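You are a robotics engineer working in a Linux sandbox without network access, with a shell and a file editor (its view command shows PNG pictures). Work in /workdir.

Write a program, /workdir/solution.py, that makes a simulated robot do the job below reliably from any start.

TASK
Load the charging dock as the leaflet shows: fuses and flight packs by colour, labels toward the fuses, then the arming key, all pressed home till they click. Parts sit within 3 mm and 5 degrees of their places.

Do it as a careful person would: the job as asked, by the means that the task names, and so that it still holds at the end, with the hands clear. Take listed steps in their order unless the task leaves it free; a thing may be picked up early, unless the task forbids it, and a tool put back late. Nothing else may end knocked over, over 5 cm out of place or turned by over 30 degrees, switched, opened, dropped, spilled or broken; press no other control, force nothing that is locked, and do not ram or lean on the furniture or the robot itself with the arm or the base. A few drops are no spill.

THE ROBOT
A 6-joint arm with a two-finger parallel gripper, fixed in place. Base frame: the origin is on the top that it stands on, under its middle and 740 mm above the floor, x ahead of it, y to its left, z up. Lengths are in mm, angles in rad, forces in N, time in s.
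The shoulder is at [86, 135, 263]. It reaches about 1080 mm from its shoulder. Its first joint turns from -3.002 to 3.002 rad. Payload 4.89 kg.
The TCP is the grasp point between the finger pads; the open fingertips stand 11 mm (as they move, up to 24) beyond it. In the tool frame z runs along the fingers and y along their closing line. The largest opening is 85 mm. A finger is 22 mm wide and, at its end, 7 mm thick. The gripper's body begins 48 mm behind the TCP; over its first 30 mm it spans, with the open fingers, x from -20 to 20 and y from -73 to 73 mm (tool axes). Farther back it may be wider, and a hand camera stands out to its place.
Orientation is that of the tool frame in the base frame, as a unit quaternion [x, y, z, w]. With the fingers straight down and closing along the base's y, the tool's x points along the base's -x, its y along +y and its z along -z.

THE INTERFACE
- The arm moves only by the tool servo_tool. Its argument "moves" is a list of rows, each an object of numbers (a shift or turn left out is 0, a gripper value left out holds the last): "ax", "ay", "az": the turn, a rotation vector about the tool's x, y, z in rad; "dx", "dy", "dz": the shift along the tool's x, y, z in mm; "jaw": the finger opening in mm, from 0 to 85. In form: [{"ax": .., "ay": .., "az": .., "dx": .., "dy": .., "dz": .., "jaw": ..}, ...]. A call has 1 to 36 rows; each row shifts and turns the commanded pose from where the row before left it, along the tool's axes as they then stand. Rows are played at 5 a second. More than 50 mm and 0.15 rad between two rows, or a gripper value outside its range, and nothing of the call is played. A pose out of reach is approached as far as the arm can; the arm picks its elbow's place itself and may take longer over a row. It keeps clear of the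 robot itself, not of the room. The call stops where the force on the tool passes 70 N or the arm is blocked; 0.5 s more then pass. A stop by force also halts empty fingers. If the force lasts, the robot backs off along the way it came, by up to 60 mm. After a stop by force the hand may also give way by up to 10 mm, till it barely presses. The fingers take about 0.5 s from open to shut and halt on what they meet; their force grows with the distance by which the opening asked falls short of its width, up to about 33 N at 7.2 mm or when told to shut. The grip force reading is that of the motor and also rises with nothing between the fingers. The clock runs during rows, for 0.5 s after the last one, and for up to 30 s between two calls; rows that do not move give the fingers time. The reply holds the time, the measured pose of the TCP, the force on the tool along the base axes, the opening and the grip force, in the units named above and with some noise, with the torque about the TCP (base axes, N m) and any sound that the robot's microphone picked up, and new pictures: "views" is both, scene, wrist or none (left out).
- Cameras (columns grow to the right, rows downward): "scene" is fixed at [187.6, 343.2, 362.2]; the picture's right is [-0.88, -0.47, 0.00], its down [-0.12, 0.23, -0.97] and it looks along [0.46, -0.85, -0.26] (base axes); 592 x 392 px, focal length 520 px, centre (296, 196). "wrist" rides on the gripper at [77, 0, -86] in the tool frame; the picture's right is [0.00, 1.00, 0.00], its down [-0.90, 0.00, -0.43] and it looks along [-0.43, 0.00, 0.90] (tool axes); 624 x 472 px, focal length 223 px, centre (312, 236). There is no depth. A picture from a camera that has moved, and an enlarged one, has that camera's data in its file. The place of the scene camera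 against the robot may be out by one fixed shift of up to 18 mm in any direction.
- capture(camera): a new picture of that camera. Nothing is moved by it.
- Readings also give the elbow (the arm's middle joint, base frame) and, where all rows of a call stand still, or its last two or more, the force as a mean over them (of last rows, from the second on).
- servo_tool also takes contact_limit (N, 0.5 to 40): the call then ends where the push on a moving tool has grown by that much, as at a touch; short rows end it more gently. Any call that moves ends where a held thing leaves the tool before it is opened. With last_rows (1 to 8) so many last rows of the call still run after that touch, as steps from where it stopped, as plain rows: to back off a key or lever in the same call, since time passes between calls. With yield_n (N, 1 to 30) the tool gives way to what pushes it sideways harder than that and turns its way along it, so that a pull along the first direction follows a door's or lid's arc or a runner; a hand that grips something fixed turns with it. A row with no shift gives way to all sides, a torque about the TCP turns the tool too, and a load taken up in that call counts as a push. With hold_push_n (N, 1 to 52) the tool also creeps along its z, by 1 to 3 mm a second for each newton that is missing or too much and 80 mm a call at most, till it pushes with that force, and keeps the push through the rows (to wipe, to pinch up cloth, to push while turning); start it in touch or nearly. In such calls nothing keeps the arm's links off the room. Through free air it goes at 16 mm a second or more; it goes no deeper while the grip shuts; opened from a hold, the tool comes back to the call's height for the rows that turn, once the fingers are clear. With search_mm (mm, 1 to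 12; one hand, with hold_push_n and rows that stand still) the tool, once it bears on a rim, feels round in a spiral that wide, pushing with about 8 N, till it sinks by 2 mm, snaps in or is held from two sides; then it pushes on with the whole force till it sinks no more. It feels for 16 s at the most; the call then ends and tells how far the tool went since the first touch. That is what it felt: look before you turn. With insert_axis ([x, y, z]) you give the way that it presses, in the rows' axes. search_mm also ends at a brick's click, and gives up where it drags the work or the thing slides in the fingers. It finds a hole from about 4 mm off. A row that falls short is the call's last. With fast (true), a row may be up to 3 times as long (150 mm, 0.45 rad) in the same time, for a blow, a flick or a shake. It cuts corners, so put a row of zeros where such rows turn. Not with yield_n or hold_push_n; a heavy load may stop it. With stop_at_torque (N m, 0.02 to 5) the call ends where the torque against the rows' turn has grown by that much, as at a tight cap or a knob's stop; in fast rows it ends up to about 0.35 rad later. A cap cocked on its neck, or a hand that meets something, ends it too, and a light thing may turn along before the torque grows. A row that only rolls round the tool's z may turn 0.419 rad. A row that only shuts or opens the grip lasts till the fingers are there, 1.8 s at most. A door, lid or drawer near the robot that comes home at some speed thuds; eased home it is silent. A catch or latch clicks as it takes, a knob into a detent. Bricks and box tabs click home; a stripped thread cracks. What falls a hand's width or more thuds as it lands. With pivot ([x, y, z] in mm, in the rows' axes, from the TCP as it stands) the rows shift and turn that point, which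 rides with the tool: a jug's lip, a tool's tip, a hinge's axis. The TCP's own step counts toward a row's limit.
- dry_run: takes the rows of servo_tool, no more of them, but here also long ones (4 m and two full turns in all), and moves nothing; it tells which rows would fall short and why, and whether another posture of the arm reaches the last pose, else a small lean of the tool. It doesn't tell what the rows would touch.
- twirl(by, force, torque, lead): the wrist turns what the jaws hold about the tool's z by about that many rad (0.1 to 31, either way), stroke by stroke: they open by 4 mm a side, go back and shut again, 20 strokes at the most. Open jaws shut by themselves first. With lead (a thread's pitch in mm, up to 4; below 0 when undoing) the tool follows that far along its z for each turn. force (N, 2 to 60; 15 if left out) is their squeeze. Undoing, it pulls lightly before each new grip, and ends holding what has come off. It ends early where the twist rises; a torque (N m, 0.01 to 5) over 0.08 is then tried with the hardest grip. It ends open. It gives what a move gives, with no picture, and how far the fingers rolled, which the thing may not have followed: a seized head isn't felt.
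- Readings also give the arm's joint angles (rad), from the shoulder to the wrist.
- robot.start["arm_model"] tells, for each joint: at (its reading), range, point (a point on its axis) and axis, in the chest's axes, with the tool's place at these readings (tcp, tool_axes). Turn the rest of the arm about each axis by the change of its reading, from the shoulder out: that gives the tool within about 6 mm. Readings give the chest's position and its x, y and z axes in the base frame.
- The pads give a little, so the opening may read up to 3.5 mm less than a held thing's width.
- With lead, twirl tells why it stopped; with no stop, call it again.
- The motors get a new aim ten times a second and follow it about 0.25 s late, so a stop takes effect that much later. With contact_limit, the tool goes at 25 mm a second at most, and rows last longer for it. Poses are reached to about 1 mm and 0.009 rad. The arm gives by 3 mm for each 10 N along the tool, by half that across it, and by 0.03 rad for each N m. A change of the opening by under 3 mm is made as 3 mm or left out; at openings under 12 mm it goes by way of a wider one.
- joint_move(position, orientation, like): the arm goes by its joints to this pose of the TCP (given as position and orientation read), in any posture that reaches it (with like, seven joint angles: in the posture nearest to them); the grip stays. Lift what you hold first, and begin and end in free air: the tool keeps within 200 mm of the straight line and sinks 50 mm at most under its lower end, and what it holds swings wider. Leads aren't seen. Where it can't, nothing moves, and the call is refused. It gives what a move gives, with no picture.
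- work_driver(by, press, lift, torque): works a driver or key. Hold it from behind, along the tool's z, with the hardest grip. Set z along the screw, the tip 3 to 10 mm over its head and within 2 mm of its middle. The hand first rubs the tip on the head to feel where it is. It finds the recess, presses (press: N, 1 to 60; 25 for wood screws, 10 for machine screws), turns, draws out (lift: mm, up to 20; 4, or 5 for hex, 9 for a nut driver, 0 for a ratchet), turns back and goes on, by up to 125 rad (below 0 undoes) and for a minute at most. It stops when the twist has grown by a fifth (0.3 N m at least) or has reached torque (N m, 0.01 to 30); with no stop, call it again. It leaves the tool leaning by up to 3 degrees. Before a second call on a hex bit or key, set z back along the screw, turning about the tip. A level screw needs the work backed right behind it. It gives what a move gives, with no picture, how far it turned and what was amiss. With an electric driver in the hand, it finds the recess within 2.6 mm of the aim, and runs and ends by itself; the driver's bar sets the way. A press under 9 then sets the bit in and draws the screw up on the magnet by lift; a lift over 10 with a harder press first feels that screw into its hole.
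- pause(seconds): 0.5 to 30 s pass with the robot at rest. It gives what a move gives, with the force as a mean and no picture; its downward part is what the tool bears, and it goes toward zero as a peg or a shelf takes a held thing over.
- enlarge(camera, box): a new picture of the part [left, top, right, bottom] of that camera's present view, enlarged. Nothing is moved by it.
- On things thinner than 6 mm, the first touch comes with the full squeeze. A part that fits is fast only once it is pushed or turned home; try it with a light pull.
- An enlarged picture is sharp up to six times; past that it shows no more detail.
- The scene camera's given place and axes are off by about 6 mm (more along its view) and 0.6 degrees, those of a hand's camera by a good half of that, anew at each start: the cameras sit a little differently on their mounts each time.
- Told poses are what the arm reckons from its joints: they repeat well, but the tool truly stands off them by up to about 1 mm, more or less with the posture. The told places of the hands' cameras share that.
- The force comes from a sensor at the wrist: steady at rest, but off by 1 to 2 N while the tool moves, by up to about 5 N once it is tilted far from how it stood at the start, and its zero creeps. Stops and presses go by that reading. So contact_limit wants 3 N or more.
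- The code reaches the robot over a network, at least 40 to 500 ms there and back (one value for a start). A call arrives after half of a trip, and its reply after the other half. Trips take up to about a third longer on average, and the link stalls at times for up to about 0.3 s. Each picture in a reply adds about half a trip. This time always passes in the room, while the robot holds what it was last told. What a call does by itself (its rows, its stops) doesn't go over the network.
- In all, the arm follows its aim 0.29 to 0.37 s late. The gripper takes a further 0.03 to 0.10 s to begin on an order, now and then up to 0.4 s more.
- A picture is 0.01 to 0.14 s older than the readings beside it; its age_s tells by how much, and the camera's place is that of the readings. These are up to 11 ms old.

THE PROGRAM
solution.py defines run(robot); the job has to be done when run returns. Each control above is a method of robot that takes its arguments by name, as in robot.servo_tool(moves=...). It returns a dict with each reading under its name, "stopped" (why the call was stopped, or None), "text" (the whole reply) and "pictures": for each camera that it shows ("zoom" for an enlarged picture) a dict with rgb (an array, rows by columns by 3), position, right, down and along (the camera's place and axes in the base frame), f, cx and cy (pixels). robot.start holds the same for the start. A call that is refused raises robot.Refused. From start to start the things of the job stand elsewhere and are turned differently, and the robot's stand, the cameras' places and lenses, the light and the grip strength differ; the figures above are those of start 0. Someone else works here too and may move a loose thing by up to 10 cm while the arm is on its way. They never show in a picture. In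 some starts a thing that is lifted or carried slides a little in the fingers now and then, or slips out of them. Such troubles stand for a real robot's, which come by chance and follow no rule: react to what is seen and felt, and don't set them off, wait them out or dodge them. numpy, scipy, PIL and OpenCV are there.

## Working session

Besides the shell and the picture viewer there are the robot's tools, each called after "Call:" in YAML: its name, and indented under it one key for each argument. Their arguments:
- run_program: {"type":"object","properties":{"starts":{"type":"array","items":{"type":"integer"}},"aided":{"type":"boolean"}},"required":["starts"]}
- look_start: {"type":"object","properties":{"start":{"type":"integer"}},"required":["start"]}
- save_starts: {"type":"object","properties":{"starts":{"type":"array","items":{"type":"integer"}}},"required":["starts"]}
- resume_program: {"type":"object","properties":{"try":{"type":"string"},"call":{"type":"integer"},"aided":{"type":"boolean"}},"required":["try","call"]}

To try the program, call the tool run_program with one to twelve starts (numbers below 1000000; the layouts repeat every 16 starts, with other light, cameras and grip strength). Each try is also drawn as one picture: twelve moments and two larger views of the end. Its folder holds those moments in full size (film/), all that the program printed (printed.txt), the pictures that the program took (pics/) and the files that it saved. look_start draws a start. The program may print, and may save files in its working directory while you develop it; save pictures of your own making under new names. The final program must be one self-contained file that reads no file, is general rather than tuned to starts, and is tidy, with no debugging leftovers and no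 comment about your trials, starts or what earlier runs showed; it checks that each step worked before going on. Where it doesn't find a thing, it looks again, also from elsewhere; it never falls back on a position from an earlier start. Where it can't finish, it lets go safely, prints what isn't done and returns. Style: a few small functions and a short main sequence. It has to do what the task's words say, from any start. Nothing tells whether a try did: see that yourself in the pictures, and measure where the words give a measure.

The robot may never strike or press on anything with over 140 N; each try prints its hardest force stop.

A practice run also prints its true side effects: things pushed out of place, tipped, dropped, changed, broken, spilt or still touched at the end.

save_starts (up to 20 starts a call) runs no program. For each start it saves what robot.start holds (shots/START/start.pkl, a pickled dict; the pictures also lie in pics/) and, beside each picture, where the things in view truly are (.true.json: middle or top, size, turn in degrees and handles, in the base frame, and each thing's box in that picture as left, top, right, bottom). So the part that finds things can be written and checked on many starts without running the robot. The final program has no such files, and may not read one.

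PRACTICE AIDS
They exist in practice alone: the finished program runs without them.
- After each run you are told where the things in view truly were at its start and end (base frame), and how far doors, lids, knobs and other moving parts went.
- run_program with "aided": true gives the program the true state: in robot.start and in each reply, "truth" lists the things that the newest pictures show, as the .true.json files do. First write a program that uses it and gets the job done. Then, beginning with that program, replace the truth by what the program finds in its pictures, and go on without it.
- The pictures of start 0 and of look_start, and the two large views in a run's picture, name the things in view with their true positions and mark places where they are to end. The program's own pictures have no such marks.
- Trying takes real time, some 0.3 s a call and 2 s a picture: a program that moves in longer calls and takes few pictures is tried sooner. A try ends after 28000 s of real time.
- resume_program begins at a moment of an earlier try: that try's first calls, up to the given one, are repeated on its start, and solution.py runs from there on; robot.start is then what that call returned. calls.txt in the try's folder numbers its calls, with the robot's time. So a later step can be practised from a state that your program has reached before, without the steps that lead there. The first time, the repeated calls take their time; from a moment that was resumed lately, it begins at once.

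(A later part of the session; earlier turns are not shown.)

```bash
cd /workdir && cat src/b_arm.py && cat dev/collect.py && cat dev/fake.py
```

```text
# ---------------------------------------------------------------- pictures

class View:
    """A picture with its camera's pose, corrected by the error found for the camera's mount."""

    def __init__(self, picture, mount=np.zeros(6)):
        left, _, right = np.linalg.svd(np.column_stack([picture[k] for k in ("right", "down", "along")]))
        self.told = pose(left @ right, picture["position"])
        self.rgb, self.f = picture["rgb"], picture["f"]
        self.centre = np.array([picture["cx"], picture["cy"]]) - 0.5
        self.correct(mount)

    def correct(self, mount):
        self.frame = self.told @ nudge(mount)
        self.place = self.frame[:3, 3]

    def project(self, points):
        local = (points - self.place) @ self.frame[:3, :3]
        return self.centre + self.f * local[..., :2] / np.maximum(local[..., 2:], 1.0)

    def on_level(self, pixels, height):
        """Where the rays through these pixels meet a level plane."""
        flat = (pixels - self.centre) / self.f
        rays = np.concatenate([flat, np.ones_like(flat[..., :1])], -1) @ self.frame[:3, :3].T
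        return self.place + rays * (height - self.place[2]) / np.minimum(rays[..., 2:], -1e-3)

    def sample(self, image, points):
        """A one-channel image's values at these points; NaN outside of the picture."""
        pixels = self.project(points)
        return ndimage.map_coordinates(image, [pixels[..., 1], pixels[..., 0]], float, order=1, cval=np.nan)


def nudge(change):
    """A small shift (mm) and turn (hundredths of a rad) as a pose."""
    return pose(cv2.Rodrigues(np.asarray(change[3:6], float) / 100)[0], change[:3])


# ---------------------------------------------------------------- motion

class Arm:
    """Sends moves, and keeps track of the commanded pose, the measured pose and what was heard."""

    def __init__(self, robot):
        self.robot, self.mount, self.clicks = robot, np.zeros(6), 0
        self.note(robot.start)
        self.aim = self.tool.copy()

    def note(self, reply):
        self.tool = pose(Rotation.from_quat(reply["orientation"]).as_matrix(), reply["position"])
        self.width, self.force = reply["width"], np.array(reply["contact_force"])
        self.clicks += "click" in str(reply.get("heard", ""))
        self.stopped = reply["stopped"]

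    def rows_to(self, goal, step):
        """Rows for a straight move of the commanded pose, at most a step long each."""
        shift = goal[:3, 3] - self.aim[:3, 3]
        spin = Rotation.from_matrix(self.aim[:3, :3].T @ goal[:3, :3]).as_rotvec()
        count = int(max(np.linalg.norm(shift) / step, np.linalg.norm(spin) / 0.147)) + 1
        rows = []
        for _ in range(count):
            values = np.concatenate([shift @ self.aim[:3, :3], spin]) / count
            self.aim = self.aim @ pose(turn(values[3:], 1.0), values[:3])
            rows.append((dict(zip(("dx", "dy", "dz", "ax", "ay", "az"), values.tolist())), self.aim))
        return rows

    def follow(self, legs, jaw=None, **options):
        """Go through (pose, step) legs. True if nothing stopped the move."""
        rows = [row for goal, step in legs for row in self.rows_to(goal, step)]
        if jaw is not None:
            rows[0][0]["jaw"] = float(jaw)
        for first in range(0, len(rows), 36):
            self.note(self.robot.servo_tool(moves=[row for row, _ in rows[first:first + 36]], **options))
            if self.stopped:
                self.aim = min((aim for _, aim in rows), key=self.gap_to)
                break
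        if angle_between(self.aim, self.tool) > 0.03:
            self.aim = self.tool.copy()
        if self.stopped or np.linalg.norm(self.aim[:3, 3] - self.tool[:3, 3]) > 0.6:
            self.aim = pose(self.aim[:3, :3], self.tool[:3, 3])
        return not self.stopped

    def gap_to(self, goal):
        return np.linalg.norm(goal[:3, 3] - self.tool[:3, 3]) + 200 * angle_between(goal, self.tool)

    def grip(self, width):
        self.note(self.robot.servo_tool(moves=[{"jaw": float(np.clip(width, 0, 85))}]))

    def picture(self, target=None, span=None):
        """The hand camera's whole view, or a window about a span wide around a point."""
        if target is None:
            return View(self.robot.capture(camera="wrist")["pictures"]["wrist"], self.mount)
        lens = self.robot.start["pictures"]["wrist"]
        size = np.array(lens["rgb"].shape[1::-1], float)
        local = carry(np.linalg.inv(self.tool @ pose(CAMERA_AXES, CAMERA_PLACE) @ nudge(self.mount)), target)[0]
        half = size / 2 * np.clip(lens["f"] * span / local[2] / size[1], 1 / 6, 0.9)
        middle = np.clip([lens["cx"], lens["cy"]] + lens["f"] * local[:2] / local[2], half, size - half)
        reply = self.robot.enlarge(camera="wrist", box=[*(middle - half).tolist(), *(middle + half).tolist()])
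        return View(reply["pictures"]["zoom"], self.mount)


def sweep(start, goal):
    """Tool poses from one pose to another, turning the last joint the way that its range allows."""
    rolls = roll_of(start), roll_of(goal)
    tilt = np.arccos(np.clip(start[:3, 2] @ goal[:3, 2], -1, 1))
    count = 1
    for count in range(int(max(tilt, abs(rolls[1] - rolls[0]) - 0.6) / 0.147) + 1, 90):
        share = np.linspace(0, 1, count + 1)
        blend = start + share[:, None, None] * (goal - start)
        path = tool_pose(blend[:, :3, 3], unit(blend[:, :3, 2]), np.interp(share, (0, 1), rolls))
        if angle_between(path[1:], path[:-1]).max() < 0.14 and np.linalg.norm(path[1, :3, 3] - path[0, :3, 3]) < 42:
            break
    return path


def travel(arm, goal, relief, floor, jaw=None, load=0.0):
    """Go up, across above everything (and above a floor height), and straight down to the goal."""
    for _ in range(3):
        path = sweep(arm.aim, goal)
        points = carry(path, hand_points(min(arm.width, 85 if jaw is None else jaw)))
        lift = np.maximum(relief.depth(points), relief.depth(arm_shape(path)[1]))
        lift = np.maximum(lift, floor - points[..., 2].min(-1))
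        level = (path[:, 2, 3] + lift).max() + load + 15
        path[:, 2, 3] = np.maximum(path[:, 2, 3], level)
        legs = [(path[0], 22)] * int(path[0, 2, 3] > arm.aim[2, 3] + 1) + [(step, 49) for step in path[1:]]
        legs += [(goal, 22)] * int(path[-1, 2, 3] > goal[2, 3] + 1)
        arm.follow(legs, jaw)
        if arm.gap_to(goal) < 6:
            return
    raise Trouble(f"the arm did not get to its place ({arm.stopped})")


TILTS = [-UP] + [turn(UP, heading) @ turn(Y, -tilt) @ -UP
                 for tilt in (0.25, 0.5, 0.75) for heading in np.arange(12) * np.pi / 6]


def viewpoint(arm, relief, target, camera_place):
    """The handiest tool pose that sees the target, clear of the fingers, from about this place."""
    along = np.repeat(TILTS, 21, axis=0)
    axes = tool_pose(camera_place + 86 * along, along, np.tile(np.linspace(-2.5, 2.5, 21), len(TILTS)))[:, :3, :3]
    axes = np.concatenate([[arm.aim[:3, :3]], axes])
    for back in range(0, 200, 20):
        place = camera_place + back * (0.5 * UP - outward(target))
        tools = pose(axes, place - axes @ CAMERA_PLACE)
        ray = (target - place) @ (axes @ CAMERA_AXES)
        seen = (abs(ray[:, 0]) < 0.75 * ray[:, 2]) & (abs(ray[:, 1] + 0.3 * ray[:, 2]) < 0.3 * ray[:, 2])
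        tools = tools[seen]
        tools = tools[relief.lift_needed(tools, 85) < -25]
        if len(tools):
            cost = abs(roll_of(tools) - roll_of(arm.aim)) + angle_between(tools, arm.aim) + 2 * tools[:, 2, 2]
            return tools[cost.argmin()]
    raise Trouble("no place to look from")

import pickle
def truth_world(T):
    d=[t for t in T if t['name']=='charging dock'][0]
    table=d['foot_top_z'][0]
    dock=pose(turn(UP,np.radians(d['yaw'])),[*d['centre'][:2],table+36])
    parts=[t for t in T if t['name'].split()[-1] in('fuse','pack','key')]
    mid=np.mean([t['centre'] for t in parts],0)
    front=dock[:3,1]*np.sign((mid-dock[:3,3])@dock[:3,1])
    origin=dock[:2,3]+front[:2]*150-700
    gx,gy=np.meshgrid(np.arange(1400)+origin[0]-dock[0,3],np.arange(1400)+origin[1]-dock[1,3])
    h=np.maximum(table+60,table+2*(-(gx*front[0]+gy*front[1])-65)).astype(np.float32)
    return dock,table,parts,front,Relief(origin,h)
def run(robot):
    arm=Arm(robot); log=[]
    T=robot.start['truth']; dock,table,parts,front,relief=truth_world(T)
    def snap(tag,*a):
        v=arm.picture(*a); log.append((tag,arm.tool,arm.width)); return v
    def go(g): travel(arm,g,relief,table+60)
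    c=dock[:3,3]; mid=c+front*130; out=outward(mid)
    p=SHOULDER*[1,1,0]+out*min(np.linalg.norm((mid-SHOULDER)[:2])-60,800)+330*UP
    arm.follow([(raised(arm.aim,max(0,330-arm.aim[2,3])),40)])
    travel(arm,tool_pose(p,-UP,0.),relief,300); snap('over')
    # calibration
    for tilt,roll in ((.15,-1.2),(.6,-.6),(.15,0),(.7,1.),(.3,1.9)):
        best=None
        for lean in (front,unit(front-outward(c)),-outward(c)):
            for extra in (0,.15,.3,.45):
              for d in (80,110,140,170):
                al=-UP*np.cos(tilt+extra)-lean*np.sin(tilt+extra)
                g=tool_pose(c-al*d,al,roll); g=g@pose(place=[-45,0,0])
                if best is None and relief.lift_needed(g,85)<-15: best=g
        if best is not None: go(best); snap('cal')
    ax=dock[:3,0]
    for a,b in ((-170,110),(-170,270),(0,270),(0,110),(170,110),(170,270),(300,150)):
        s=np.sign((np.mean([t['centre'] for t in parts],0)-c)@ax)
        cam=c+ax*s*a+front*b+UP*230; tgt=cam*[1,1,0]+UP*table+outward(cam)*20
        try: go(viewpoint(arm,relief,tgt,cam)); snap('survey')
        except Trouble as e: print(e)
    sel=[t for t in parts if 'fuse' in t['name']]+[t for t in parts if 'pack' in t['name']][:3]+[t for t in parts if 'key' in t['name']]
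    while sel:
        t=min(sel,key=lambda t:np.linalg.norm(t['centre']-arm.tool[:3,3])); sel.remove(t)
        P=np.array(t['centre']); o=outward(P); s=np.cross(UP,o)
        for k in (-1,1):
            cam=P*[1,1,0]+UP*(table+200)-o*60+s*k*90
            try: go(viewpoint(arm,relief,P,cam)); snap(('part',T.index(t)),P,70 if 'fuse' in t['name'] else 100)
            except Trouble as e: print(e)
    pickle.dump((T,log),open('log.pkl','wb'))
    print(len(log))
import pickle,json,numpy as np,sys
sys.path.insert(0,'/workdir')
from scipy.spatial.transform import Rotation as Rot
class Fake:
    class Refused(Exception): pass
    def __init__(s,n):
        s.start=pickle.load(open(f'/workdir/shots/{n}/start.pkl','rb')); s.start['truth']=json.load(open(f'/workdir/shots/{n}/pics/000_scene.true.json'))['things']
        s.p=np.array(s.start['position']); s.R=Rot.from_quat(s.start['orientation']); s.t=0; s.n=0; s.w=85; s.path=[]
    def rep(s): return dict(position=s.p.tolist(),orientation=s.R.as_quat().tolist(),width=s.w,contact_force=[0,0,0],stopped=None,pictures={k:s.start['pictures']['wrist'] for k in('wrist','zoom')})
    def servo_tool(s,moves,**k):
        assert 1<=len(moves)<=36
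        for m in moves:
            d=np.array([m.get(k,0) for k in('dx','dy','dz')]); a=np.array([m.get(k,0) for k in('ax','ay','az')])
            assert np.linalg.norm(d)<=50 and np.linalg.norm(a)<=.15
            s.p=s.p+s.R.apply(d); s.R=s.R*Rot.from_rotvec(a); s.w=m.get('jaw',s.w); s.path.append((s.p,s.R.as_matrix()))
        s.t+=.2*len(moves)+.8; return s.rep()
    def capture(s,**k): s.n+=1; return s.rep()
    enlarge=capture
if __name__=='__main__':
    import solution as S,os,time
    os.chdir('/tmp')
    for n in range(16):
        f=Fake(n); t=time.time(); S.run(f)
        P=S.pose(np.array([r for p,r in f.path]),np.array([p for p,r in f.path]))
        print(n,round(f.t),f.n,round(time.time()-t,1),'unreach',(~S.arm_shape(P)[0]).sum(),'zmax',P[:,2,3].max().round(),'roll0',S.roll_of(S.pose(Rot.from_quat(f.start['orientation']).as_matrix(),f.start['position'])).round(3),f.start['joint angles'][6])
```

Call:
run_program:
  starts: [16,17,18,19,20,21,22,23]
  aided: true

```text
start 16: the program ran to its end; ended at 96 s after 67 calls; force stops 0; side effects: none; picture: runs/011_start16/film.png
truly, at the start (base frame, mm): charging dock middle [464.0, -521.0, 22.0], turned 142.0 degrees; blue fuse middle [330.0, -391.0, 3.0], turned -58.0 degrees; blue flight pack middle [616.0, -617.0, 29.0], turned 84.0 degrees; red fuse middle [581.0, -292.0, 6.0], turned -135.0 degrees; red flight pack middle [581.0, -374.0, 29.0], turned 80.0 degrees; yellow fuse middle [506.0, -200.0, 3.0], turned 135.0 degrees; yellow flight pack middle [726.0, -539.0, 29.0], turned -12.0 degrees; red fuse middle [425.0, -248.0, 11.0], turned 89.0 degrees; red flight pack middle [601.0, -430.0, 29.0], turned -170.0 degrees; blue fuse middle [552.0, -249.0, 3.0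], turned 107.0 degrees; blue flight pack middle [604.0, -327.0, 29.0], turned -13.0 degrees; yellow fuse middle [511.0, -318.0, 11.0], turned 20.0 degrees; yellow flight pack middle [655.0, -500.0, 29.0], turned -146.0 degrees; arming key middle [392.0, -322.0, 21.0], turned -152.0 degrees; dock leaflet middle [252.0, -628.0, 133.0], turned 134.0 degrees; folded teal t-shirt middle [281.0, -190.0, 31.0], turned 136.0 degrees
truly, at the end (base frame, mm): charging dock middle [464.0, -521.0, 22.0], turned 142.0 degrees; blue fuse middle [330.0, -391.0, 3.0], turned -58.0 degrees; blue flight pack middle [616.0, -617.0, 29.0], turned 84.0 degrees; red fuse middle [581.0, -292.0, 6.0], turned -135.0 degrees; red flight pack middle [581.0, -374.0, 29.0], turned 80.0 degrees; yellow fuse middle [506.0, -200.0, 3.0], turned 135.0 degrees; yellow flight pack middle [726.0, -539.0, 29.0], turned -12.0 degrees; red fuse middle [425.0, -248.0, 11.0], turned 89.0 degrees; red flight pack middle [601.0, -430.0, 29.0], turned -170.0 degrees; blue fuse middle [552.0, -249.0, 3.0], turned 107.0 degrees; blue flight pack middle [604.0, -327.0, 29.0], turned -13.0 degrees; yellow fuse middle [511.0, -318.0, 11.0], turned 20.0 degrees; yellow flight pack middle [655.0, -500.0, 29.0], turned -146.0 degrees; arming key middle [392.0, -322.0, 21.0], turned -152.0 degrees
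33

start 17: the program ran to its end; ended at 76 s after 67 calls; force stops 0; side effects: none; picture: runs/011_start17/film.png
truly, at the start (base frame, mm): charging dock middle [557.0, -359.0, 22.0], turned 132.0 degrees; blue fuse middle [564.0, -190.0, 3.0], turned -97.0 degrees; blue flight pack middle [769.0, -337.0, 29.0], turned -62.0 degrees; red fuse middle [640.0, -171.0, 11.0], turned 169.0 degrees; red flight pack middle [667.0, -277.0, 29.0], turned 63.0 degrees; yellow fuse middle [585.0, 13.0, 3.0], turned -158.0 degrees; yellow flight pack middle [791.0, -410.0, 29.0], turned -84.0 degrees; red fuse middle [566.0, -127.0, 19.0], turned 135.0 degrees; red flight pack middle [707.0, -229.0, 29.0], turned -14.0 degrees; blue fuse middle [634.0, -76.0, 11.0], turned -65.0 degrees; blue flight pack middle [777.0, -231.0, 29.0], turned -114.0 degrees; yellow fuse middle [609.0, -262.0, 3.0], turned 114.0 degrees; yellow flight pack middle [708.0, -331.0, 29.0], turned -114.0 degrees; arming key middle [454.0, -230.0, 21.0], turned -157.0 degrees; folded teal t-shirt middle [423.0, -48.0, 31.0], turned 136.0 degrees; folded teal t-shirt middle [415.0, -46.0, 10.0], turned 134.0 degrees
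truly, at the end (base frame, mm): charging dock middle [557.0, -359.0, 22.0], turned 132.0 degrees; blue fuse middle [564.0, -190.0, 3.0], turned -97.0 degrees; blue flight pack middle [769.0, -337.0, 29.0], turned -62.0 degrees; red fuse middle [640.0, -171.0, 11.0], turned 169.0 degrees; red flight pack middle [667.0, -277.0, 29.0], turned 63.0 degrees; yellow fuse middle [585.0, 13.0, 3.0], turned -158.0 degrees; yellow flight pack middle [791.0, -410.0, 29.0], turned -84.0 degrees; red fuse middle [566.0, -127.0, 19.0], turned 135.0 degrees; red flight pack middle [707.0, -229.0, 29.0], turned -14.0 degrees; blue fuse middle [634.0, -76.0, 11.0], turned -65.0 degrees; blue flight pack middle [777.0, -231.0, 29.0], turned -114.0 degrees; yellow flight pack middle [708.0, -331.0, 29.0], turned -114.0 degrees
33

start 18: the program ran to its end; ended at 66 s after 67 calls; force stops 0; side effects: none; picture: runs/011_start18/film.png
truly, at the start (base frame, mm): charging dock middle [682.0, -217.0, 22.0], turned -172.0 degrees; blue fuse middle [595.0, -106.0, 3.0], turned -98.0 degrees; blue flight pack middle [936.0, -230.0, 29.0], turned -168.0 degrees; red fuse middle [624.0, -8.0, 11.0], turned -81.0 degrees; red flight pack middle [734.0, -103.0, 29.0], turned 41.0 degrees; yellow fuse middle [542.0, 56.0, 10.0], turned 167.0 degrees; yellow flight pack middle [893.0, 7.0, 29.0], turned 157.0 degrees; red fuse middle [543.0, -99.0, 3.0], turned 154.0 degrees; red flight pack middle [812.0, 30.0, 29.0], turned -136.0 degrees; blue fuse middle [672.0, 81.0, 3.0], turned -16.0 degrees; blue flight pack middle [704.0, 35.0, 29.0], turned 6.0 degrees; yellow fuse middle [692.0, -105.0, 3.0], turned 98.0 degrees; yellow flight pack middle [739.0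, -18.0, 29.0], turned 126.0 degrees; arming key middle [518.0, -158.0, 21.0], turned -18.0 degrees; dock leaflet middle [712.0, -428.0, 133.0], turned -175.0 degrees; folded teal t-shirt middle [383.0, -85.0, 31.0], turned -179.0 degrees
truly, at the end (base frame, mm): charging dock middle [682.0, -217.0, 22.0], turned -172.0 degrees; blue fuse middle [595.0, -106.0, 3.0], turned -98.0 degrees; blue flight pack middle [936.0, -230.0, 29.0], turned -168.0 degrees; red fuse middle [624.0, -8.0, 11.0], turned -81.0 degrees; red flight pack middle [734.0, -103.0, 29.0], turned 41.0 degrees; yellow fuse middle [542.0, 56.0, 10.0], turned 167.0 degrees; yellow flight pack middle [893.0, 7.0, 29.0], turned 157.0 degrees; red fuse middle [543.0, -99.0, 3.0], turned 154.0 degrees; red flight pack middle [812.0, 30.0, 29.0], turned -136.0 degrees; blue fuse middle [672.0, 81.0, 3.0], turned -16.0 degrees; blue flight pack middle [704.0, 35.0, 29.0], turned 6.0 degrees; yellow fuse middle [692.0, -105.0, 3.0], turned 98.0 degrees; yellow flight pack middle [739.0, -18.0, 29.0], turned 126.0 degrees; arming key middle [518.0, -158.0, 21.0], turned -18.0 degrees; dock leaflet middle [712.0, -428.0, 133.0], turned -175.0 degrees
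33

start 19: the program ran to its end; ended at 79 s after 67 calls; force stops 0; side effects: none; picture: runs/011_start19/film.png
truly, at the start (base frame, mm): charging dock middle [1017.0, -187.0, -38.0], turned -99.0 degrees; blue fuse middle [855.0, -286.0, -49.0], turned -34.0 degrees; blue flight pack middle [950.0, 27.0, -31.0], turned -119.0 degrees; red fuse middle [743.0, -274.0, -57.0], turned 178.0 degrees; red flight pack middle [837.0, -171.0, -31.0], turned -11.0 degrees; yellow fuse middle [793.0, -348.0, -42.0], turned -172.0 degrees; yellow flight pack middle [728.0, -2.0, -31.0], turned 70.0 degrees; red fuse middle [842.0, -338.0, -49.0], turned -10.0 degrees; red flight pack middle [835.0, -100.0, -31.0], turned -106.0 degrees; blue fuse middle [724.0, -396.0, -57.0], turned -61.0 degrees; blue flight pack middle [733.0, -198.0, -31.0], turned 50.0 degrees; yellow fuse middle [900.0, -137.0, -57.0], turned 42.0 degrees; yellow flight pack middle [908.0, -19.0, -31.0], turned 92.0 degrees; arming key middle [967.0, -352.0, -39.0], turned -37.0 degrees
truly, at the end (base frame, mm): charging dock middle [1076.0, -131.0, -38.0], turned -101.0 degrees; blue fuse middle [855.0, -286.0, -49.0], turned -34.0 degrees; blue flight pack middle [950.0, 27.0, -31.0], turned -119.0 degrees; red fuse middle [743.0, -274.0, -57.0], turned 178.0 degrees; red flight pack middle [837.0, -171.0, -31.0], turned -11.0 degrees; yellow fuse middle [793.0, -348.0, -42.0], turned -172.0 degrees; yellow flight pack middle [728.0, -2.0, -31.0], turned 70.0 degrees; red fuse middle [842.0, -338.0, -49.0], turned -10.0 degrees; red flight pack middle [835.0, -100.0, -31.0], turned -106.0 degrees; blue fuse middle [724.0, -396.0, -57.0], turned -61.0 degrees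; blue flight pack middle [733.0, -198.0, -31.0], turned 50.0 degrees; yellow fuse middle [900.0, -137.0, -57.0], turned 42.0 degrees; yellow flight pack middle [908.0, -19.0, -31.0], turned 92.0 degrees; arming key middle [967.0, -352.0, -39.0], turned -37.0 degrees; dock leaflet middle [1258.0, -220.0, 73.0], turned -95.0 degrees; folded teal t-shirt middle [885.0, -517.0, -29.0], turned -89.0 degrees
33

start 20: the program ran to its end; ended at 81 s after 67 calls; force stops 0; side effects: none; picture: runs/011_start20/film.png
truly, at the start (base frame, mm): charging dock middle [821.0, -142.0, 22.0], turned -164.0 degrees; blue fuse middle [633.0, 34.0, 11.0], turned -3.0 degrees; blue flight pack middle [954.0, 7.0, 29.0], turned -99.0 degrees; red fuse middle [696.0, 39.0, 11.0], turned -106.0 degrees; red flight pack middle [815.0, -3.0, 29.0], turned -156.0 degrees; yellow fuse middle [602.0, 49.0, 11.0], turned 156.0 degrees; yellow flight pack middle [877.0, 115.0, 29.0], turned -74.0 degrees; red fuse middle [615.0, -45.0, 3.0], turned 109.0 degrees; red flight pack middle [827.0, 72.0, 29.0], turned -94.0 degrees; blue fuse middle [645.0, 70.0, 19.0], turned 180.0 degrees; blue flight pack middle [778.0, 92.0, 29.0], turned -139.0 degrees; yellow fuse middle [683.0, -5.0, 11.0], turned 153.0 degrees; yellow flight pack middle [891.0, 9.0, 29.0], turned -128.0 degrees; arming key middle [619.0, -106.0, 21.0], turned -48.0 degrees; folded teal t-shirt middle [433.0, -35.0, 31.0], turned -179.0 degrees; folded teal t-shirt middle [426.0, -39.0, 10.0], turned 179.0 degrees
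truly, at the end (base frame, mm): charging dock middle [821.0, -142.0, 22.0], turned -164.0 degrees; blue fuse middle [633.0, 34.0, 11.0], turned -3.0 degrees; blue flight pack middle [954.0, 7.0, 29.0], turned -99.0 degrees; red fuse middle [696.0, 39.0, 11.0], turned -106.0 degrees; red flight pack middle [815.0, -3.0, 29.0], turned -156.0 degrees; yellow fuse middle [602.0, 49.0, 11.0], turned 156.0 degrees; yellow flight pack middle [877.0, 115.0, 29.0], turned -74.0 degrees; red flight pack middle [827.0, 72.0, 29.0], turned -94.0 degrees; blue fuse middle [645.0, 70.0, 19.0], turned 180.0 degrees; blue flight pack middle [778.0, 92.0, 29.0], turned -139.0 degrees; yellow fuse middle [683.0, -5.0, 11.0], turned 153.0 degrees; yellow flight pack middle [891.0, 9.0, 29.0], turned -128.0 degrees; arming key middle [619.0, -106.0, 21.0], turned -48.0 degrees
33

start 21: the program ran to its end; ended at 72 s after 67 calls; force stops 0; side effects: none; picture: runs/011_start21/film.png
truly, at the start (base frame, mm): charging dock middle [729.0, -70.0, 22.0], turned -180.0 degrees; blue fuse middle [554.0, 27.0, 6.0], turned -15.0 degrees; blue flight pack middle [858.0, 49.0, 29.0], turned -171.0 degrees; red fuse middle [620.0, 121.0, 11.0], turned -112.0 degrees; red flight pack middle [731.0, 47.0, 29.0], turned -136.0 degrees; yellow fuse middle [530.0, 155.0, 3.0], turned -176.0 degrees; yellow flight pack middle [836.0, 145.0, 29.0], turned -139.0 degrees; red fuse middle [521.0, 101.0, 11.0], turned 107.0 degrees; red flight pack middle [781.0, 148.0, 29.0], turned 10.0 degrees; blue fuse middle [634.0, 171.0, 3.0], turned -29.0 degrees; blue flight pack middle [709.0, 160.0, 29.0], turned 177.0 degrees; yellow fuse middle [687.0, 91.0, 10.0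], turned 102.0 degrees; yellow flight pack middle [780.0, 54.0, 29.0], turned -180.0 degrees; arming key middle [529.0, -53.0, 21.0], turned -109.0 degrees; folded teal t-shirt middle [383.0, 15.0, 31.0], turned -179.0 degrees; folded teal t-shirt middle [376.0, 11.0, 10.0], turned 179.0 degrees
truly, at the end (base frame, mm): charging dock middle [729.0, -70.0, 22.0], turned -180.0 degrees; blue fuse middle [554.0, 27.0, 6.0], turned -15.0 degrees; blue flight pack middle [858.0, 49.0, 29.0], turned -171.0 degrees; red fuse middle [620.0, 121.0, 11.0], turned -112.0 degrees; red flight pack middle [731.0, 47.0, 29.0], turned -136.0 degrees; yellow fuse middle [530.0, 155.0, 3.0], turned -176.0 degrees; yellow flight pack middle [836.0, 145.0, 29.0], turned -139.0 degrees; red fuse middle [521.0, 101.0, 11.0], turned 107.0 degrees; red flight pack middle [781.0, 148.0, 29.0], turned 10.0 degrees; blue fuse middle [634.0, 171.0, 3.0], turned -29.0 degrees; blue flight pack middle [709.0, 160.0, 29.0], turned 177.0 degrees; yellow fuse middle [687.0, 91.0, 10.0], turned 102.0 degrees; yellow flight pack middle [780.0, 54.0, 29.0], turned -180.0 degrees; arming key middle [529.0, -53.0, 21.0], turned -109.0 degrees; folded teal t-shirt middle [383.0, 15.0, 31.0], turned -179.0 degrees; folded teal t-shirt middle [376.0, 11.0, 10.0], turned 179.0 degrees
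33

start 22: the program ran to its end; ended at 71 s after 67 calls; force stops 0; side effects: none; picture: runs/011_start22/film.png
truly, at the start (base frame, mm): charging dock middle [780.0, -175.0, 22.0], turned -2.0 degrees; blue fuse middle [617.0, 10.0, 11.0], turned 9.0 degrees; blue flight pack middle [934.0, -1.0, 29.0], turned -157.0 degrees; red fuse middle [744.0, 62.0, 3.0], turned -94.0 degrees; red flight pack middle [721.0, 1.0, 29.0], turned -15.0 degrees; yellow fuse middle [527.0, 70.0, 3.0], turned 123.0 degrees; yellow flight pack middle [878.0, 3.0, 29.0], turned 76.0 degrees; red fuse middle [583.0, -125.0, 3.0], turned 75.0 degrees; red flight pack middle [887.0, 87.0, 29.0], turned 136.0 degrees; blue fuse middle [676.0, 78.0, 3.0], turned -151.0 degrees; blue flight pack middle [809.0, 19.0, 29.0], turned -134.0 degrees; yellow fuse middle [628.0, -32.0, 11.0], turned 57.0 degrees; yellow flight pack middle [768.0, -74.0, 29.0], turned -124.0 degrees; arming key middle [498.0, -261.0, 21.0], turned -132.0 degrees; folded teal t-shirt middle [383.0, -85.0, 31.0], turned -179.0 degrees; folded teal t-shirt middle [376.0, -89.0, 10.0], turned 179.0 degrees
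truly, at the end (base frame, mm): charging dock middle [780.0, -175.0, 22.0], turned -2.0 degrees; blue fuse middle [617.0, 10.0, 11.0], turned 9.0 degrees; blue flight pack middle [934.0, -1.0, 29.0], turned -157.0 degrees; red fuse middle [744.0, 62.0, 3.0], turned -94.0 degrees; red flight pack middle [721.0, 1.0, 29.0], turned -15.0 degrees; yellow fuse middle [527.0, 70.0, 3.0], turned 123.0 degrees; yellow flight pack middle [878.0, 3.0, 29.0], turned 76.0 degrees; red fuse middle [583.0, -125.0, 3.0], turned 75.0 degrees; red flight pack middle [887.0, 87.0, 29.0], turned 136.0 degrees; blue fuse middle [676.0, 78.0, 3.0], turned -151.0 degrees; blue flight pack middle [809.0, 19.0, 29.0], turned -134.0 degrees; yellow fuse middle [628.0, -32.0, 11.0], turned 57.0 degrees; yellow flight pack middle [768.0, -74.0, 29.0], turned -124.0 degrees; arming key middle [498.0, -261.0, 21.0], turned -132.0 degrees; folded teal t-shirt middle [383.0, -85.0, 31.0], turned -179.0 degrees; folded teal t-shirt middle [376.0, -89.0, 10.0], turned 179.0 degrees
33

start 23: the program ran to its end; ended at 111 s after 67 calls; force stops 0; side effects: none; picture: runs/011_start23/film.png
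truly, at the start (base frame, mm): charging dock middle [1009.0, -201.0, -38.0], turned -77.0 degrees; blue fuse middle [880.0, -264.0, -57.0], turned 10.0 degrees; blue flight pack middle [929.0, -18.0, -31.0], turned 51.0 degrees; red fuse middle [799.0, -219.0, -54.0], turned -177.0 degrees; red flight pack middle [818.0, -88.0, -31.0], turned -11.0 degrees; yellow fuse middle [795.0, -331.0, -49.0], turned -114.0 degrees; yellow flight pack middle [761.0, -6.0, -31.0], turned -69.0 degrees; red fuse middle [891.0, -356.0, -57.0], turned 111.0 degrees; red flight pack middle [815.0, -174.0, -31.0], turned 27.0 degrees; blue fuse middle [839.0, -331.0, -49.0], turned -153.0 degrees; blue flight pack middle [755.0, -162.0, -31.0], turned 127.0 degrees; yellow fuse middle [854.0, -219.0, -54.0], turned 175.0 degrees; yellow flight pack middle [878.0, -78.0, -31.0], turned 4.0 degrees; arming key middle [1003.0, -370.0, -39.0], turned 175.0 degrees
truly, at the end (base frame, mm): charging dock middle [1009.0, -201.0, -38.0], turned -77.0 degrees; blue fuse middle [880.0, -264.0, -57.0], turned 10.0 degrees; blue flight pack middle [929.0, -18.0, -31.0], turned 51.0 degrees; red fuse middle [799.0, -219.0, -54.0], turned -177.0 degrees; red flight pack middle [818.0, -88.0, -31.0], turned -11.0 degrees; yellow fuse middle [795.0, -331.0, -49.0], turned -114.0 degrees; yellow flight pack middle [761.0, -6.0, -31.0], turned -69.0 degrees; red fuse middle [891.0, -356.0, -57.0], turned 111.0 degrees; red flight pack middle [815.0, -174.0, -31.0], turned 27.0 degrees; blue fuse middle [839.0, -331.0, -49.0], turned -153.0 degrees; blue flight pack middle [755.0, -162.0, -31.0], turned 127.0 degrees; yellow fuse middle [854.0, -219.0, -54.0], turned 175.0 degrees; yellow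 flight pack middle [878.0, -78.0, -31.0], turned 4.0 degrees; arming key middle [1003.0, -370.0, -39.0], turned 175.0 degrees; folded teal t-shirt middle [885.0, -517.0, -29.0], turned -89.0 degrees; folded teal t-shirt middle [889.0, -524.0, -50.0], turned -91.0 degrees
33
```

```bash
cd /workdir && ls runs/011_start19 runs/011_start19/pics | head -90 && cat runs/011_start19/calls.txt | cut -c1-200 | head -20
```

```text
runs/011_start19:
calls.txt
film
film.png
log.pkl
pics
printed.txt
solution.py

runs/011_start19/pics:
000_scene.json
000_scene.png
000_wrist.json
000_wrist.png
004_wrist.json
004_wrist.png
006_wrist.json
006_wrist.png
009_wrist.json
009_wrist.png
011_wrist.json
011_wrist.png
014_wrist.json
014_wrist.png
016_wrist.json
016_wrist.png
019_wrist.json
019_wrist.png
021_wrist.json
021_wrist.png
023_wrist.json
023_wrist.png
026_wrist.json
026_wrist.png
028_wrist.json
028_wrist.png
030_wrist.json
030_wrist.png
033_wrist.json
033_wrist.png
035_zoom.json
035_zoom.png
037_zoom.json
037_zoom.png
040_zoom.json
040_zoom.png
042_zoom.json
042_zoom.png
045_zoom.json
045_zoom.png
047_zoom.json
047_zoom.png
049_zoom.json
049_zoom.png
052_zoom.json
052_zoom.png
054_zoom.json
054_zoom.png
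056_zoom.json
056_zoom.png
059_zoom.json
059_zoom.png
061_zoom.json
061_zoom.png
064_zoom.json
064_zoom.png
066_zoom.json
066_zoom.png
069_zoom.json
069_zoom.png
071_zoom.json
071_zoom.png
073_zoom.json
073_zoom.png
076_zoom.json
076_zoom.png
078_zoom.json
078_zoom.png
080_zoom.json
080_zoom.png
1 1.7 s servo_tool
2 5.2 s servo_tool
3 5.4 s capture
4 8.4 s servo_tool
5 8.6 s capture
6 10.7 s servo_tool
7 11.0 s capture
8 13.0 s servo_tool
9 13.2 s capture
10 15.8 s servo_tool
11 16.0 s capture
12 18.8 s servo_tool
13 19.0 s capture
14 21.0 s servo_tool
15 21.2 s capture
16 23.1 s servo_tool
17 23.3 s capture
18 25.1 s servo_tool
19 25.3 s capture
20 27.1 s servo_tool
```

Call:
run_program:
  starts: [24,25,26,27,28,29,30,31]
  aided: true

```text
start 24: the program ran to its end; ended at 96 s after 67 calls; force stops 0; side effects: none; picture: runs/012_start24/film.png
truly, at the start (base frame, mm): charging dock middle [719.0, -128.0, 22.0], turned -178.0 degrees; blue fuse middle [547.0, -33.0, 3.0], turned 47.0 degrees; blue flight pack middle [929.0, -56.0, 29.0], turned -108.0 degrees; red fuse middle [676.0, 164.0, 3.0], turned -22.0 degrees; red flight pack middle [698.0, 81.0, 29.0], turned -125.0 degrees; yellow fuse middle [520.0, 179.0, 3.0], turned -179.0 degrees; yellow flight pack middle [907.0, 153.0, 29.0], turned -169.0 degrees; red fuse middle [604.0, -11.0, 3.0], turned 149.0 degrees; red flight pack middle [918.0, 22.0, 29.0], turned 150.0 degrees; blue fuse middle [606.0, 168.0, 3.0], turned -12.0 degrees; blue flight pack middle [769.0, 158.0, 29.0], turned -85.0 degrees; yellow fuse middle [653.0, 27.0, 6.0], turned -9.0 degrees; yellow flight pack middle [823.0, 33.0, 29.0], turned 119.0 degrees; arming key middle [547.0, -89.0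, 21.0], turned -154.0 degrees; folded teal t-shirt middle [383.0, 15.0, 31.0], turned -179.0 degrees; folded teal t-shirt middle [376.0, 11.0, 10.0], turned 179.0 degrees
truly, at the end (base frame, mm): charging dock middle [719.0, -128.0, 22.0], turned -178.0 degrees; blue flight pack middle [929.0, -56.0, 29.0], turned -108.0 degrees; red fuse middle [676.0, 164.0, 3.0], turned -22.0 degrees; red flight pack middle [698.0, 81.0, 29.0], turned -125.0 degrees; yellow fuse middle [520.0, 179.0, 3.0], turned -179.0 degrees; yellow flight pack middle [907.0, 153.0, 29.0], turned -169.0 degrees; red fuse middle [604.0, -11.0, 3.0], turned 149.0 degrees; red flight pack middle [918.0, 22.0, 29.0], turned 150.0 degrees; blue fuse middle [606.0, 168.0, 3.0], turned -12.0 degrees; blue flight pack middle [769.0, 158.0, 29.0], turned -85.0 degrees; yellow fuse middle [653.0, 27.0, 6.0], turned -9.0 degrees; yellow flight pack middle [823.0, 33.0, 29.0], turned 119.0 degrees; dock leaflet middle [711.0, -342.0, 133.0], turned 173.0 degrees
33

start 25: the program ran to its end; ended at 67 s after 67 calls; force stops 0; side effects: none; picture: runs/012_start25/film.png
truly, at the start (base frame, mm): charging dock middle [1000.0, -130.0, -38.0], turned 93.0 degrees; blue fuse middle [814.0, -261.0, -49.0], turned -50.0 degrees; blue flight pack middle [811.0, 5.0, -31.0], turned 84.0 degrees; red fuse middle [734.0, -188.0, -57.0], turned -102.0 degrees; red flight pack middle [837.0, -180.0, -31.0], turned -138.0 degrees; yellow fuse middle [798.0, -381.0, -49.0], turned 8.0 degrees; yellow flight pack middle [774.0, 56.0, -31.0], turned 92.0 degrees; red fuse middle [840.0, -360.0, -41.0], turned -90.0 degrees; red flight pack middle [747.0, -128.0, -31.0],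 turned 13.0 degrees; blue fuse middle [757.0, -295.0, -49.0], turned 175.0 degrees; blue flight pack middle [830.0, -51.0, -31.0], turned -68.0 degrees; yellow fuse middle [840.0, -250.0, -41.0], turned -90.0 degrees; yellow flight pack middle [860.0, -115.0, -31.0], turned 59.0 degrees; arming key middle [987.0, -298.0, -39.0], turned -28.0 degrees; duster middle [239.0, 20.0, 4.0], its own corners [[164.0, -74.0, 1.0], [333.0, -63.0, 1.0], [320.0, 116.0, 1.0], [157.0, 103.0, 1.0]], 95% lying open
truly, at the end (base frame, mm): charging dock middle [1000.0, -130.0, -38.0], turned 93.0 degrees; blue fuse middle [814.0, -261.0, -49.0], turned -50.0 degrees; blue flight pack middle [811.0, 5.0, -31.0], turned 84.0 degrees; red fuse middle [734.0, -188.0, -57.0], turned -102.0 degrees; red flight pack middle [837.0, -180.0, -31.0], turned -138.0 degrees; yellow fuse middle [798.0, -381.0, -49.0], turned 8.0 degrees; yellow flight pack middle [774.0, 56.0, -31.0], turned 92.0 degrees; red fuse middle [840.0, -360.0, -41.0], turned -90.0 degrees; red flight pack middle [747.0, -128.0, -31.0], turned 13.0 degrees; blue fuse middle [757.0, -295.0, -49.0], turned 175.0 degrees; blue flight pack middle [830.0, -51.0, -31.0], turned -68.0 degrees; yellow fuse middle [840.0, -250.0, -41.0], turned -90.0 degrees; yellow flight pack middle [860.0, -115.0, -31.0], turned 59.0 degrees; arming key middle [987.0, -298.0, -39.0], turned -28.0 degrees; folded teal t-shirt middle [885.0, -517.0, -29.0], turned -89.0 degrees; folded teal t-shirt middle [889.0, -524.0, -50.0], turned -91.0 degrees
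33

start 26: the program ran to its end; ended at 90 s after 67 calls; force stops 0; side effects: none; picture: runs/012_start26/film.png
truly, at the start (base frame, mm): charging dock middle [787.0, -62.0, 22.0], turned -1.0 degrees; blue fuse middle [637.0, 86.0, 11.0], turned -77.0 degrees; blue flight pack middle [984.0, -23.0, 29.0], turned -42.0 degrees; red fuse middle [757.0, 143.0, 3.0], turned 3.0 degrees; red flight pack middle [786.0, 92.0, 29.0], turned -105.0 degrees; yellow fuse middle [578.0, 228.0, 3.0], turned -54.0 degrees; yellow flight pack middle [950.0, 136.0, 29.0], turned 92.0 degrees; red fuse middle [608.0, 97.0, 11.0], turned 146.0 degrees; red flight pack middle [900.0, 227.0, 29.0], turned -81.0 degrees; blue fuse middle [655.0, 188.0, 11.0], turned -177.0 degrees; blue flight pack middle [849.0, 117.0, 29.0], turned 108.0 degrees; yellow fuse middle [724.0, 70.0, 3.0], turned -121.0 degrees; yellow flight pack middle [854.0, 65.0, 29.0], turned 107.0 degrees; arming key middle [616.0, -81.0, 21.0], turned 155.0 degrees; folded teal t-shirt middle [433.0, 65.0, 31.0], turned -179.0 degrees; folded teal t-shirt middle [426.0, 61.0, 10.0], turned 179.0 degrees
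truly, at the end (base frame, mm): charging dock middle [787.0, -62.0, 22.0], turned -1.0 degrees; blue fuse middle [637.0, 86.0, 11.0], turned -77.0 degrees; blue flight pack middle [984.0, -23.0, 29.0], turned -42.0 degrees; red fuse middle [757.0, 143.0, 3.0], turned 3.0 degrees; red flight pack middle [786.0, 92.0, 29.0], turned -105.0 degrees; yellow fuse middle [578.0, 228.0, 3.0], turned -54.0 degrees; yellow flight pack middle [950.0, 136.0, 29.0], turned 92.0 degrees; red fuse middle [608.0, 97.0, 11.0], turned 146.0 degrees; red flight pack middle [900.0, 227.0, 29.0], turned -81.0 degrees; blue fuse middle [655.0, 188.0, 11.0], turned -177.0 degrees; blue flight pack middle [849.0, 117.0, 29.0], turned 108.0 degrees; yellow fuse middle [724.0, 70.0, 3.0], turned -121.0 degrees; yellow flight pack middle [854.0, 65.0, 29.0], turned 107.0 degrees; arming key middle [616.0, -81.0, 21.0], turned 155.0 degrees; folded teal t-shirt middle [433.0, 65.0, 31.0], turned -179.0 degrees; folded teal t-shirt middle [426.0, 61.0, 10.0], turned 179.0 degrees
33

start 27: the program ran to its end; ended at 102 s after 67 calls; force stops 0; side effects: none; picture: runs/012_start27/film.png
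truly, at the start (base frame, mm): charging dock middle [529.0, -452.0, 22.0], turned 135.0 degrees; blue fuse middle [529.0, -199.0, 11.0], turned -104.0 degrees; blue flight pack middle [744.0, -466.0, 29.0], turned -63.0 degrees; red fuse middle [680.0, -217.0, 3.0], turned -153.0 degrees; red flight pack middle [634.0, -304.0, 29.0], turned -20.0 degrees; yellow fuse middle [553.0, -80.0, 3.0], turned 172.0 degrees; yellow flight pack middle [818.0, -416.0, 29.0], turned 64.0 degrees; red fuse middle [482.0, -235.0, 3.0], turned -135.0 degrees; red flight pack middle [701.0, -312.0, 29.0], turned -24.0 degrees; blue fuse middle [602.0, -162.0, 3.0], turned 150.0 degrees; blue flight pack middle [577.0, -343.0, 29.0], turned -85.0 degrees; yellow fuse middle [462.0, -290.0, 3.0], turned 65.0 degrees; yellow flight pack middle [676.0, -399.0, 29.0], turned -168.0 degrees; arming key middle [419.0, -336.0, 21.0], turned -170.0 degrees; folded teal t-shirt middle [352.0, -119.0, 31.0], turned 136.0 degrees; folded teal t-shirt middle [344.0, -116.0, 10.0], turned 134.0 degrees
truly, at the end (base frame, mm): charging dock middle [529.0, -452.0, 22.0], turned 135.0 degrees; blue fuse middle [529.0, -199.0, 11.0], turned -104.0 degrees; blue flight pack middle [744.0, -466.0, 29.0], turned -63.0 degrees; red fuse middle [680.0, -217.0, 3.0], turned -153.0 degrees; red flight pack middle [634.0, -304.0, 29.0], turned -20.0 degrees; yellow fuse middle [553.0, -80.0, 3.0], turned 172.0 degrees; yellow flight pack middle [818.0, -416.0, 29.0], turned 64.0 degrees; red fuse middle [482.0, -235.0, 3.0], turned -135.0 degrees; red flight pack middle [701.0, -312.0, 29.0], turned -24.0 degrees; blue fuse middle [602.0, -162.0, 3.0], turned 150.0 degrees; blue flight pack middle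 [577.0, -343.0, 29.0], turned -85.0 degrees; yellow fuse middle [462.0, -290.0, 3.0], turned 65.0 degrees; yellow flight pack middle [676.0, -399.0, 29.0], turned -168.0 degrees; arming key middle [419.0, -336.0, 21.0], turned -170.0 degrees; folded teal t-shirt middle [352.0, -119.0, 31.0], turned 136.0 degrees; folded teal t-shirt middle [344.0, -116.0, 10.0], turned 134.0 degrees
33

start 28: the program ran to its end; ended at 90 s after 67 calls; force stops 0; side effects: none; picture: runs/012_start28/film.png
truly, at the start (base frame, mm): charging dock middle [298.0, -591.0, 22.0], turned 132.0 degrees; blue fuse middle [367.0, -384.0, 11.0], turned 21.0 degrees; blue flight pack middle [419.0, -730.0, 29.0], turned 56.0 degrees; red fuse middle [403.0, -375.0, 19.0], turned 135.0 degrees; red flight pack middle [392.0, -527.0, 29.0], turned 56.0 degrees; yellow fuse middle [313.0, -211.0, 3.0], turned -49.0 degrees; yellow flight pack middle [523.0, -657.0, 29.0], turned -139.0 degrees; red fuse middle [294.0, -393.0, 7.0], turned -42.0 degrees; red flight pack middle [495.0, -524.0, 29.0], turned -123.0 degrees; blue fuse middle [422.0, -338.0, 3.0], turned -152.0 degrees; blue flight pack middle [498.0, -412.0, 29.0], turned 90.0 degrees; yellow fuse middle [361.0, -417.0, 19.0], turned 135.0 degrees; yellow flight pack middle [440.0, -501.0, 29.0], turned 24.0 degrees; arming key middle [171.0, -458.0, 21.0], turned -145.0 degrees; dock leaflet middle [56.0, -658.0, 133.0], turned 146.0 degrees
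truly, at the end (base frame, mm): charging dock middle [298.0, -591.0, 22.0], turned 132.0 degrees; blue fuse middle [367.0, -384.0, 11.0], turned 21.0 degrees; blue flight pack middle [419.0, -730.0, 29.0], turned 56.0 degrees; red fuse middle [403.0, -375.0, 19.0], turned 135.0 degrees; red flight pack middle [392.0, -527.0, 29.0], turned 56.0 degrees; yellow fuse middle [313.0, -211.0, 3.0], turned -49.0 degrees; yellow flight pack middle [523.0, -657.0, 29.0], turned -139.0 degrees; red fuse middle [294.0, -393.0, 7.0], turned -42.0 degrees; red flight pack middle [495.0, -524.0, 29.0], turned -123.0 degrees; blue fuse middle [422.0, -338.0, 3.0], turned -152.0 degrees; blue flight pack middle [498.0, -412.0, 29.0], turned 90.0 degrees; yellow fuse middle [361.0, -417.0, 19.0], turned 135.0 degrees; yellow flight pack middle [440.0, -501.0, 29.0], turned 24.0 degrees; arming key middle [171.0, -458.0, 21.0], turned -145.0 degrees; folded teal t-shirt middle [140.0, -261.0, 31.0], turned 136.0 degrees; folded teal t-shirt middle [132.0, -258.0, 10.0], turned 134.0 degrees
33

start 29: the program ran to its end; ended at 86 s after 67 calls; force stops 0; side effects: none; picture: runs/012_start29/film.png
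truly, at the start (base frame, mm): charging dock middle [694.0, -122.0, 22.0], turned -174.0 degrees; blue fuse middle [550.0, -7.0, 3.0], turned 157.0 degrees; blue flight pack middle [765.0, 89.0, 29.0], turned 22.0 degrees; red fuse middle [709.0, 158.0, 3.0], turned 57.0 degrees; red flight pack middle [687.0, 1.0, 29.0], turned -32.0 degrees; yellow fuse middle [540.0, 120.0, 19.0], turned 180.0 degrees; yellow flight pack middle [928.0, 91.0, 29.0], turned 11.0 degrees; red fuse middle [559.0, 90.0, 11.0], turned 166.0 degrees; red flight pack middle [786.0, 147.0, 29.0], turned 176.0 degrees; blue fuse middle [586.0, 175.0, 3.0], turned -148.0 degrees; blue flight pack middle [847.0, 91.0, 29.0], turned 43.0 degrees; yellow fuse middle [739.0, 11.0, 3.0], turned -48.0 degrees; yellow flight pack middle [854.0, 30.0, 29.0], turned -42.0 degrees; arming key middle [525.0, -66.0, 21.0], turned -124.0 degrees; folded teal t-shirt middle [383.0, 15.0, 31.0], turned -179.0 degrees; folded teal t-shirt middle [376.0, 11.0, 10.0], turned 179.0 degrees
truly, at the end (base frame, mm): charging dock middle [694.0, -122.0, 22.0], turned -174.0 degrees; blue fuse middle [550.0, -7.0, 3.0], turned 157.0 degrees; blue flight pack middle [765.0, 89.0, 29.0], turned 22.0 degrees; red fuse middle [709.0, 158.0, 3.0], turned 57.0 degrees; red flight pack middle [687.0, 1.0, 29.0], turned -32.0 degrees; yellow fuse middle [540.0, 120.0, 19.0], turned 180.0 degrees; yellow flight pack middle [928.0, 91.0, 29.0], turned 11.0 degrees; red fuse middle [559.0, 90.0, 11.0], turned 166.0 degrees; red flight pack middle [786.0, 147.0, 29.0], turned 176.0 degrees; blue fuse middle [586.0, 175.0, 3.0], turned -148.0 degrees; blue flight pack middle [847.0, 91.0, 29.0], turned 43.0 degrees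; yellow fuse middle [739.0, 11.0, 3.0], turned -48.0 degrees; yellow flight pack middle [854.0, 30.0, 29.0], turned -42.0 degrees; arming key middle [525.0, -66.0, 21.0], turned -124.0 degrees; folded teal t-shirt middle [383.0, 15.0, 31.0], turned -179.0 degrees; folded teal t-shirt middle [376.0, 11.0, 10.0], turned 179.0 degrees
33

start 30: the program ran to its end; ended at 76 s after 67 calls; force stops 0; side effects: none; picture: runs/012_start30/film.png
truly, at the start (base frame, mm): charging dock middle [986.0, -175.0, -38.0], turned -88.0 degrees; blue fuse middle [813.0, -283.0, -49.0], turned 0.0 degrees; blue flight pack middle [886.0, -185.0, -31.0], turned 140.0 degrees; red fuse middle [748.0, -205.0, -57.0], turned -120.0 degrees; red flight pack middle [827.0, -164.0, -31.0], turned -49.0 degrees; yellow fuse middle [713.0, -438.0, -57.0], turned -63.0 degrees; yellow flight pack middle [886.0, 27.0, -31.0], turned 143.0 degrees; red fuse middle [796.0, -344.0, -49.0], turned -80.0 degrees; red flight pack middle [799.0, -33.0, -31.0], turned -48.0 degrees; blue fuse middle [780.0, -305.0, -41.0], turned -90.0 degrees; blue flight pack middle [844.0, -83.0, -31.0], turned -24.0 degrees; yellow fuse middle [881.0, -292.0, -57.0], turned -7.0 degrees; yellow flight pack middle [968.0, -3.0, -31.0], turned -19.0 degrees; arming key middle [925.0, -375.0, -39.0], turned 84.0 degrees
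truly, at the end (base frame, mm): charging dock middle [986.0, -175.0, -38.0], turned -88.0 degrees; blue fuse middle [813.0, -283.0, -49.0], turned 0.0 degrees; blue flight pack middle [886.0, -185.0, -31.0], turned 140.0 degrees; red fuse middle [748.0, -205.0, -57.0], turned -120.0 degrees; red flight pack middle [827.0, -164.0, -31.0], turned -49.0 degrees; yellow fuse middle [713.0, -438.0, -57.0], turned -63.0 degrees; yellow flight pack middle [886.0, 27.0, -31.0], turned 143.0 degrees; red fuse middle [796.0, -344.0, -49.0], turned -80.0 degrees; red flight pack middle [799.0, -33.0, -31.0], turned -48.0 degrees; blue fuse middle [780.0, -305.0, -41.0], turned -90.0 degrees; blue flight pack middle [844.0, -83.0, -31.0], turned -24.0 degrees; yellow fuse middle [881.0, -292.0, -57.0], turned -7.0 degrees; yellow flight pack middle [968.0, -3.0, -31.0], turned -19.0 degrees; arming key middle [925.0, -375.0, -39.0], turned 84.0 degrees; folded teal t-shirt middle [885.0, -517.0, -29.0], turned -89.0 degrees; folded teal t-shirt middle [889.0, -524.0, -50.0], turned -91.0 degrees
33

start 31: the program ran to its end; ended at 90 s after 67 calls; force stops 0; side effects: none; picture: runs/012_start31/film.png
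truly, at the start (base frame, mm): charging dock middle [805.0, -201.0, 22.0], turned -176.0 degrees; blue fuse middle [714.0, -51.0, 11.0], turned -118.0 degrees; blue flight pack middle [1052.0, -107.0, 29.0], turned -132.0 degrees; red fuse middle [829.0, 57.0, 3.0], turned -38.0 degrees; red flight pack middle [899.0, -105.0, 29.0], turned 101.0 degrees; yellow fuse middle [649.0, -1.0, 11.0], turned 71.0 degrees; yellow flight pack middle [895.0, -33.0, 29.0], turned -156.0 degrees; red fuse middle [705.0, 1.0, 11.0], turned 150.0 degrees; red flight pack middle [994.0, -36.0, 29.0], turned -108.0 degrees; blue fuse middle [649.0, 70.0, 3.0], turned -16.0 degrees; blue flight pack middle [997.0, 25.0, 29.0], turned 129.0 degrees; yellow fuse middle [773.0, -15.0, 11.0], turned 45.0 degrees; yellow flight pack middle [835.0, -42.0, 29.0], turned 83.0 degrees; arming key middle [708.0, -102.0, 21.0], turned -31.0 degrees; folded teal t-shirt middle [483.0, -85.0, 31.0], turned -179.0 degrees; folded teal t-shirt middle [476.0, -89.0, 10.0], turned 179.0 degrees
truly, at the end (base frame, mm): charging dock middle [805.0, -201.0, 22.0], turned -176.0 degrees; blue fuse middle [714.0, -51.0, 11.0], turned -118.0 degrees; blue flight pack middle [1052.0, -107.0, 29.0], turned -132.0 degrees; red fuse middle [829.0, 57.0, 3.0], turned -38.0 degrees; red flight pack middle [899.0, -105.0, 29.0], turned 101.0 degrees; yellow fuse middle [649.0, -1.0, 11.0], turned 71.0 degrees; yellow flight pack middle [895.0, -33.0, 29.0], turned -156.0 degrees; red fuse middle [705.0, 1.0, 11.0], turned 150.0 degrees; red flight pack middle [994.0, -36.0, 29.0], turned -108.0 degrees; blue fuse middle [649.0, 70.0, 3.0], turned -16.0 degrees; blue flight pack middle [997.0, 25.0,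 29.0], turned 129.0 degrees; yellow fuse middle [773.0, -15.0, 11.0], turned 45.0 degrees; yellow flight pack middle [835.0, -42.0, 29.0], turned 83.0 degrees; arming key middle [708.0, -102.0, 21.0], turned -31.0 degrees; folded teal t-shirt middle [483.0, -85.0, 31.0], turned -179.0 degrees; folded teal t-shirt middle [476.0, -89.0, 10.0], turned 179.0 degrees
33
```

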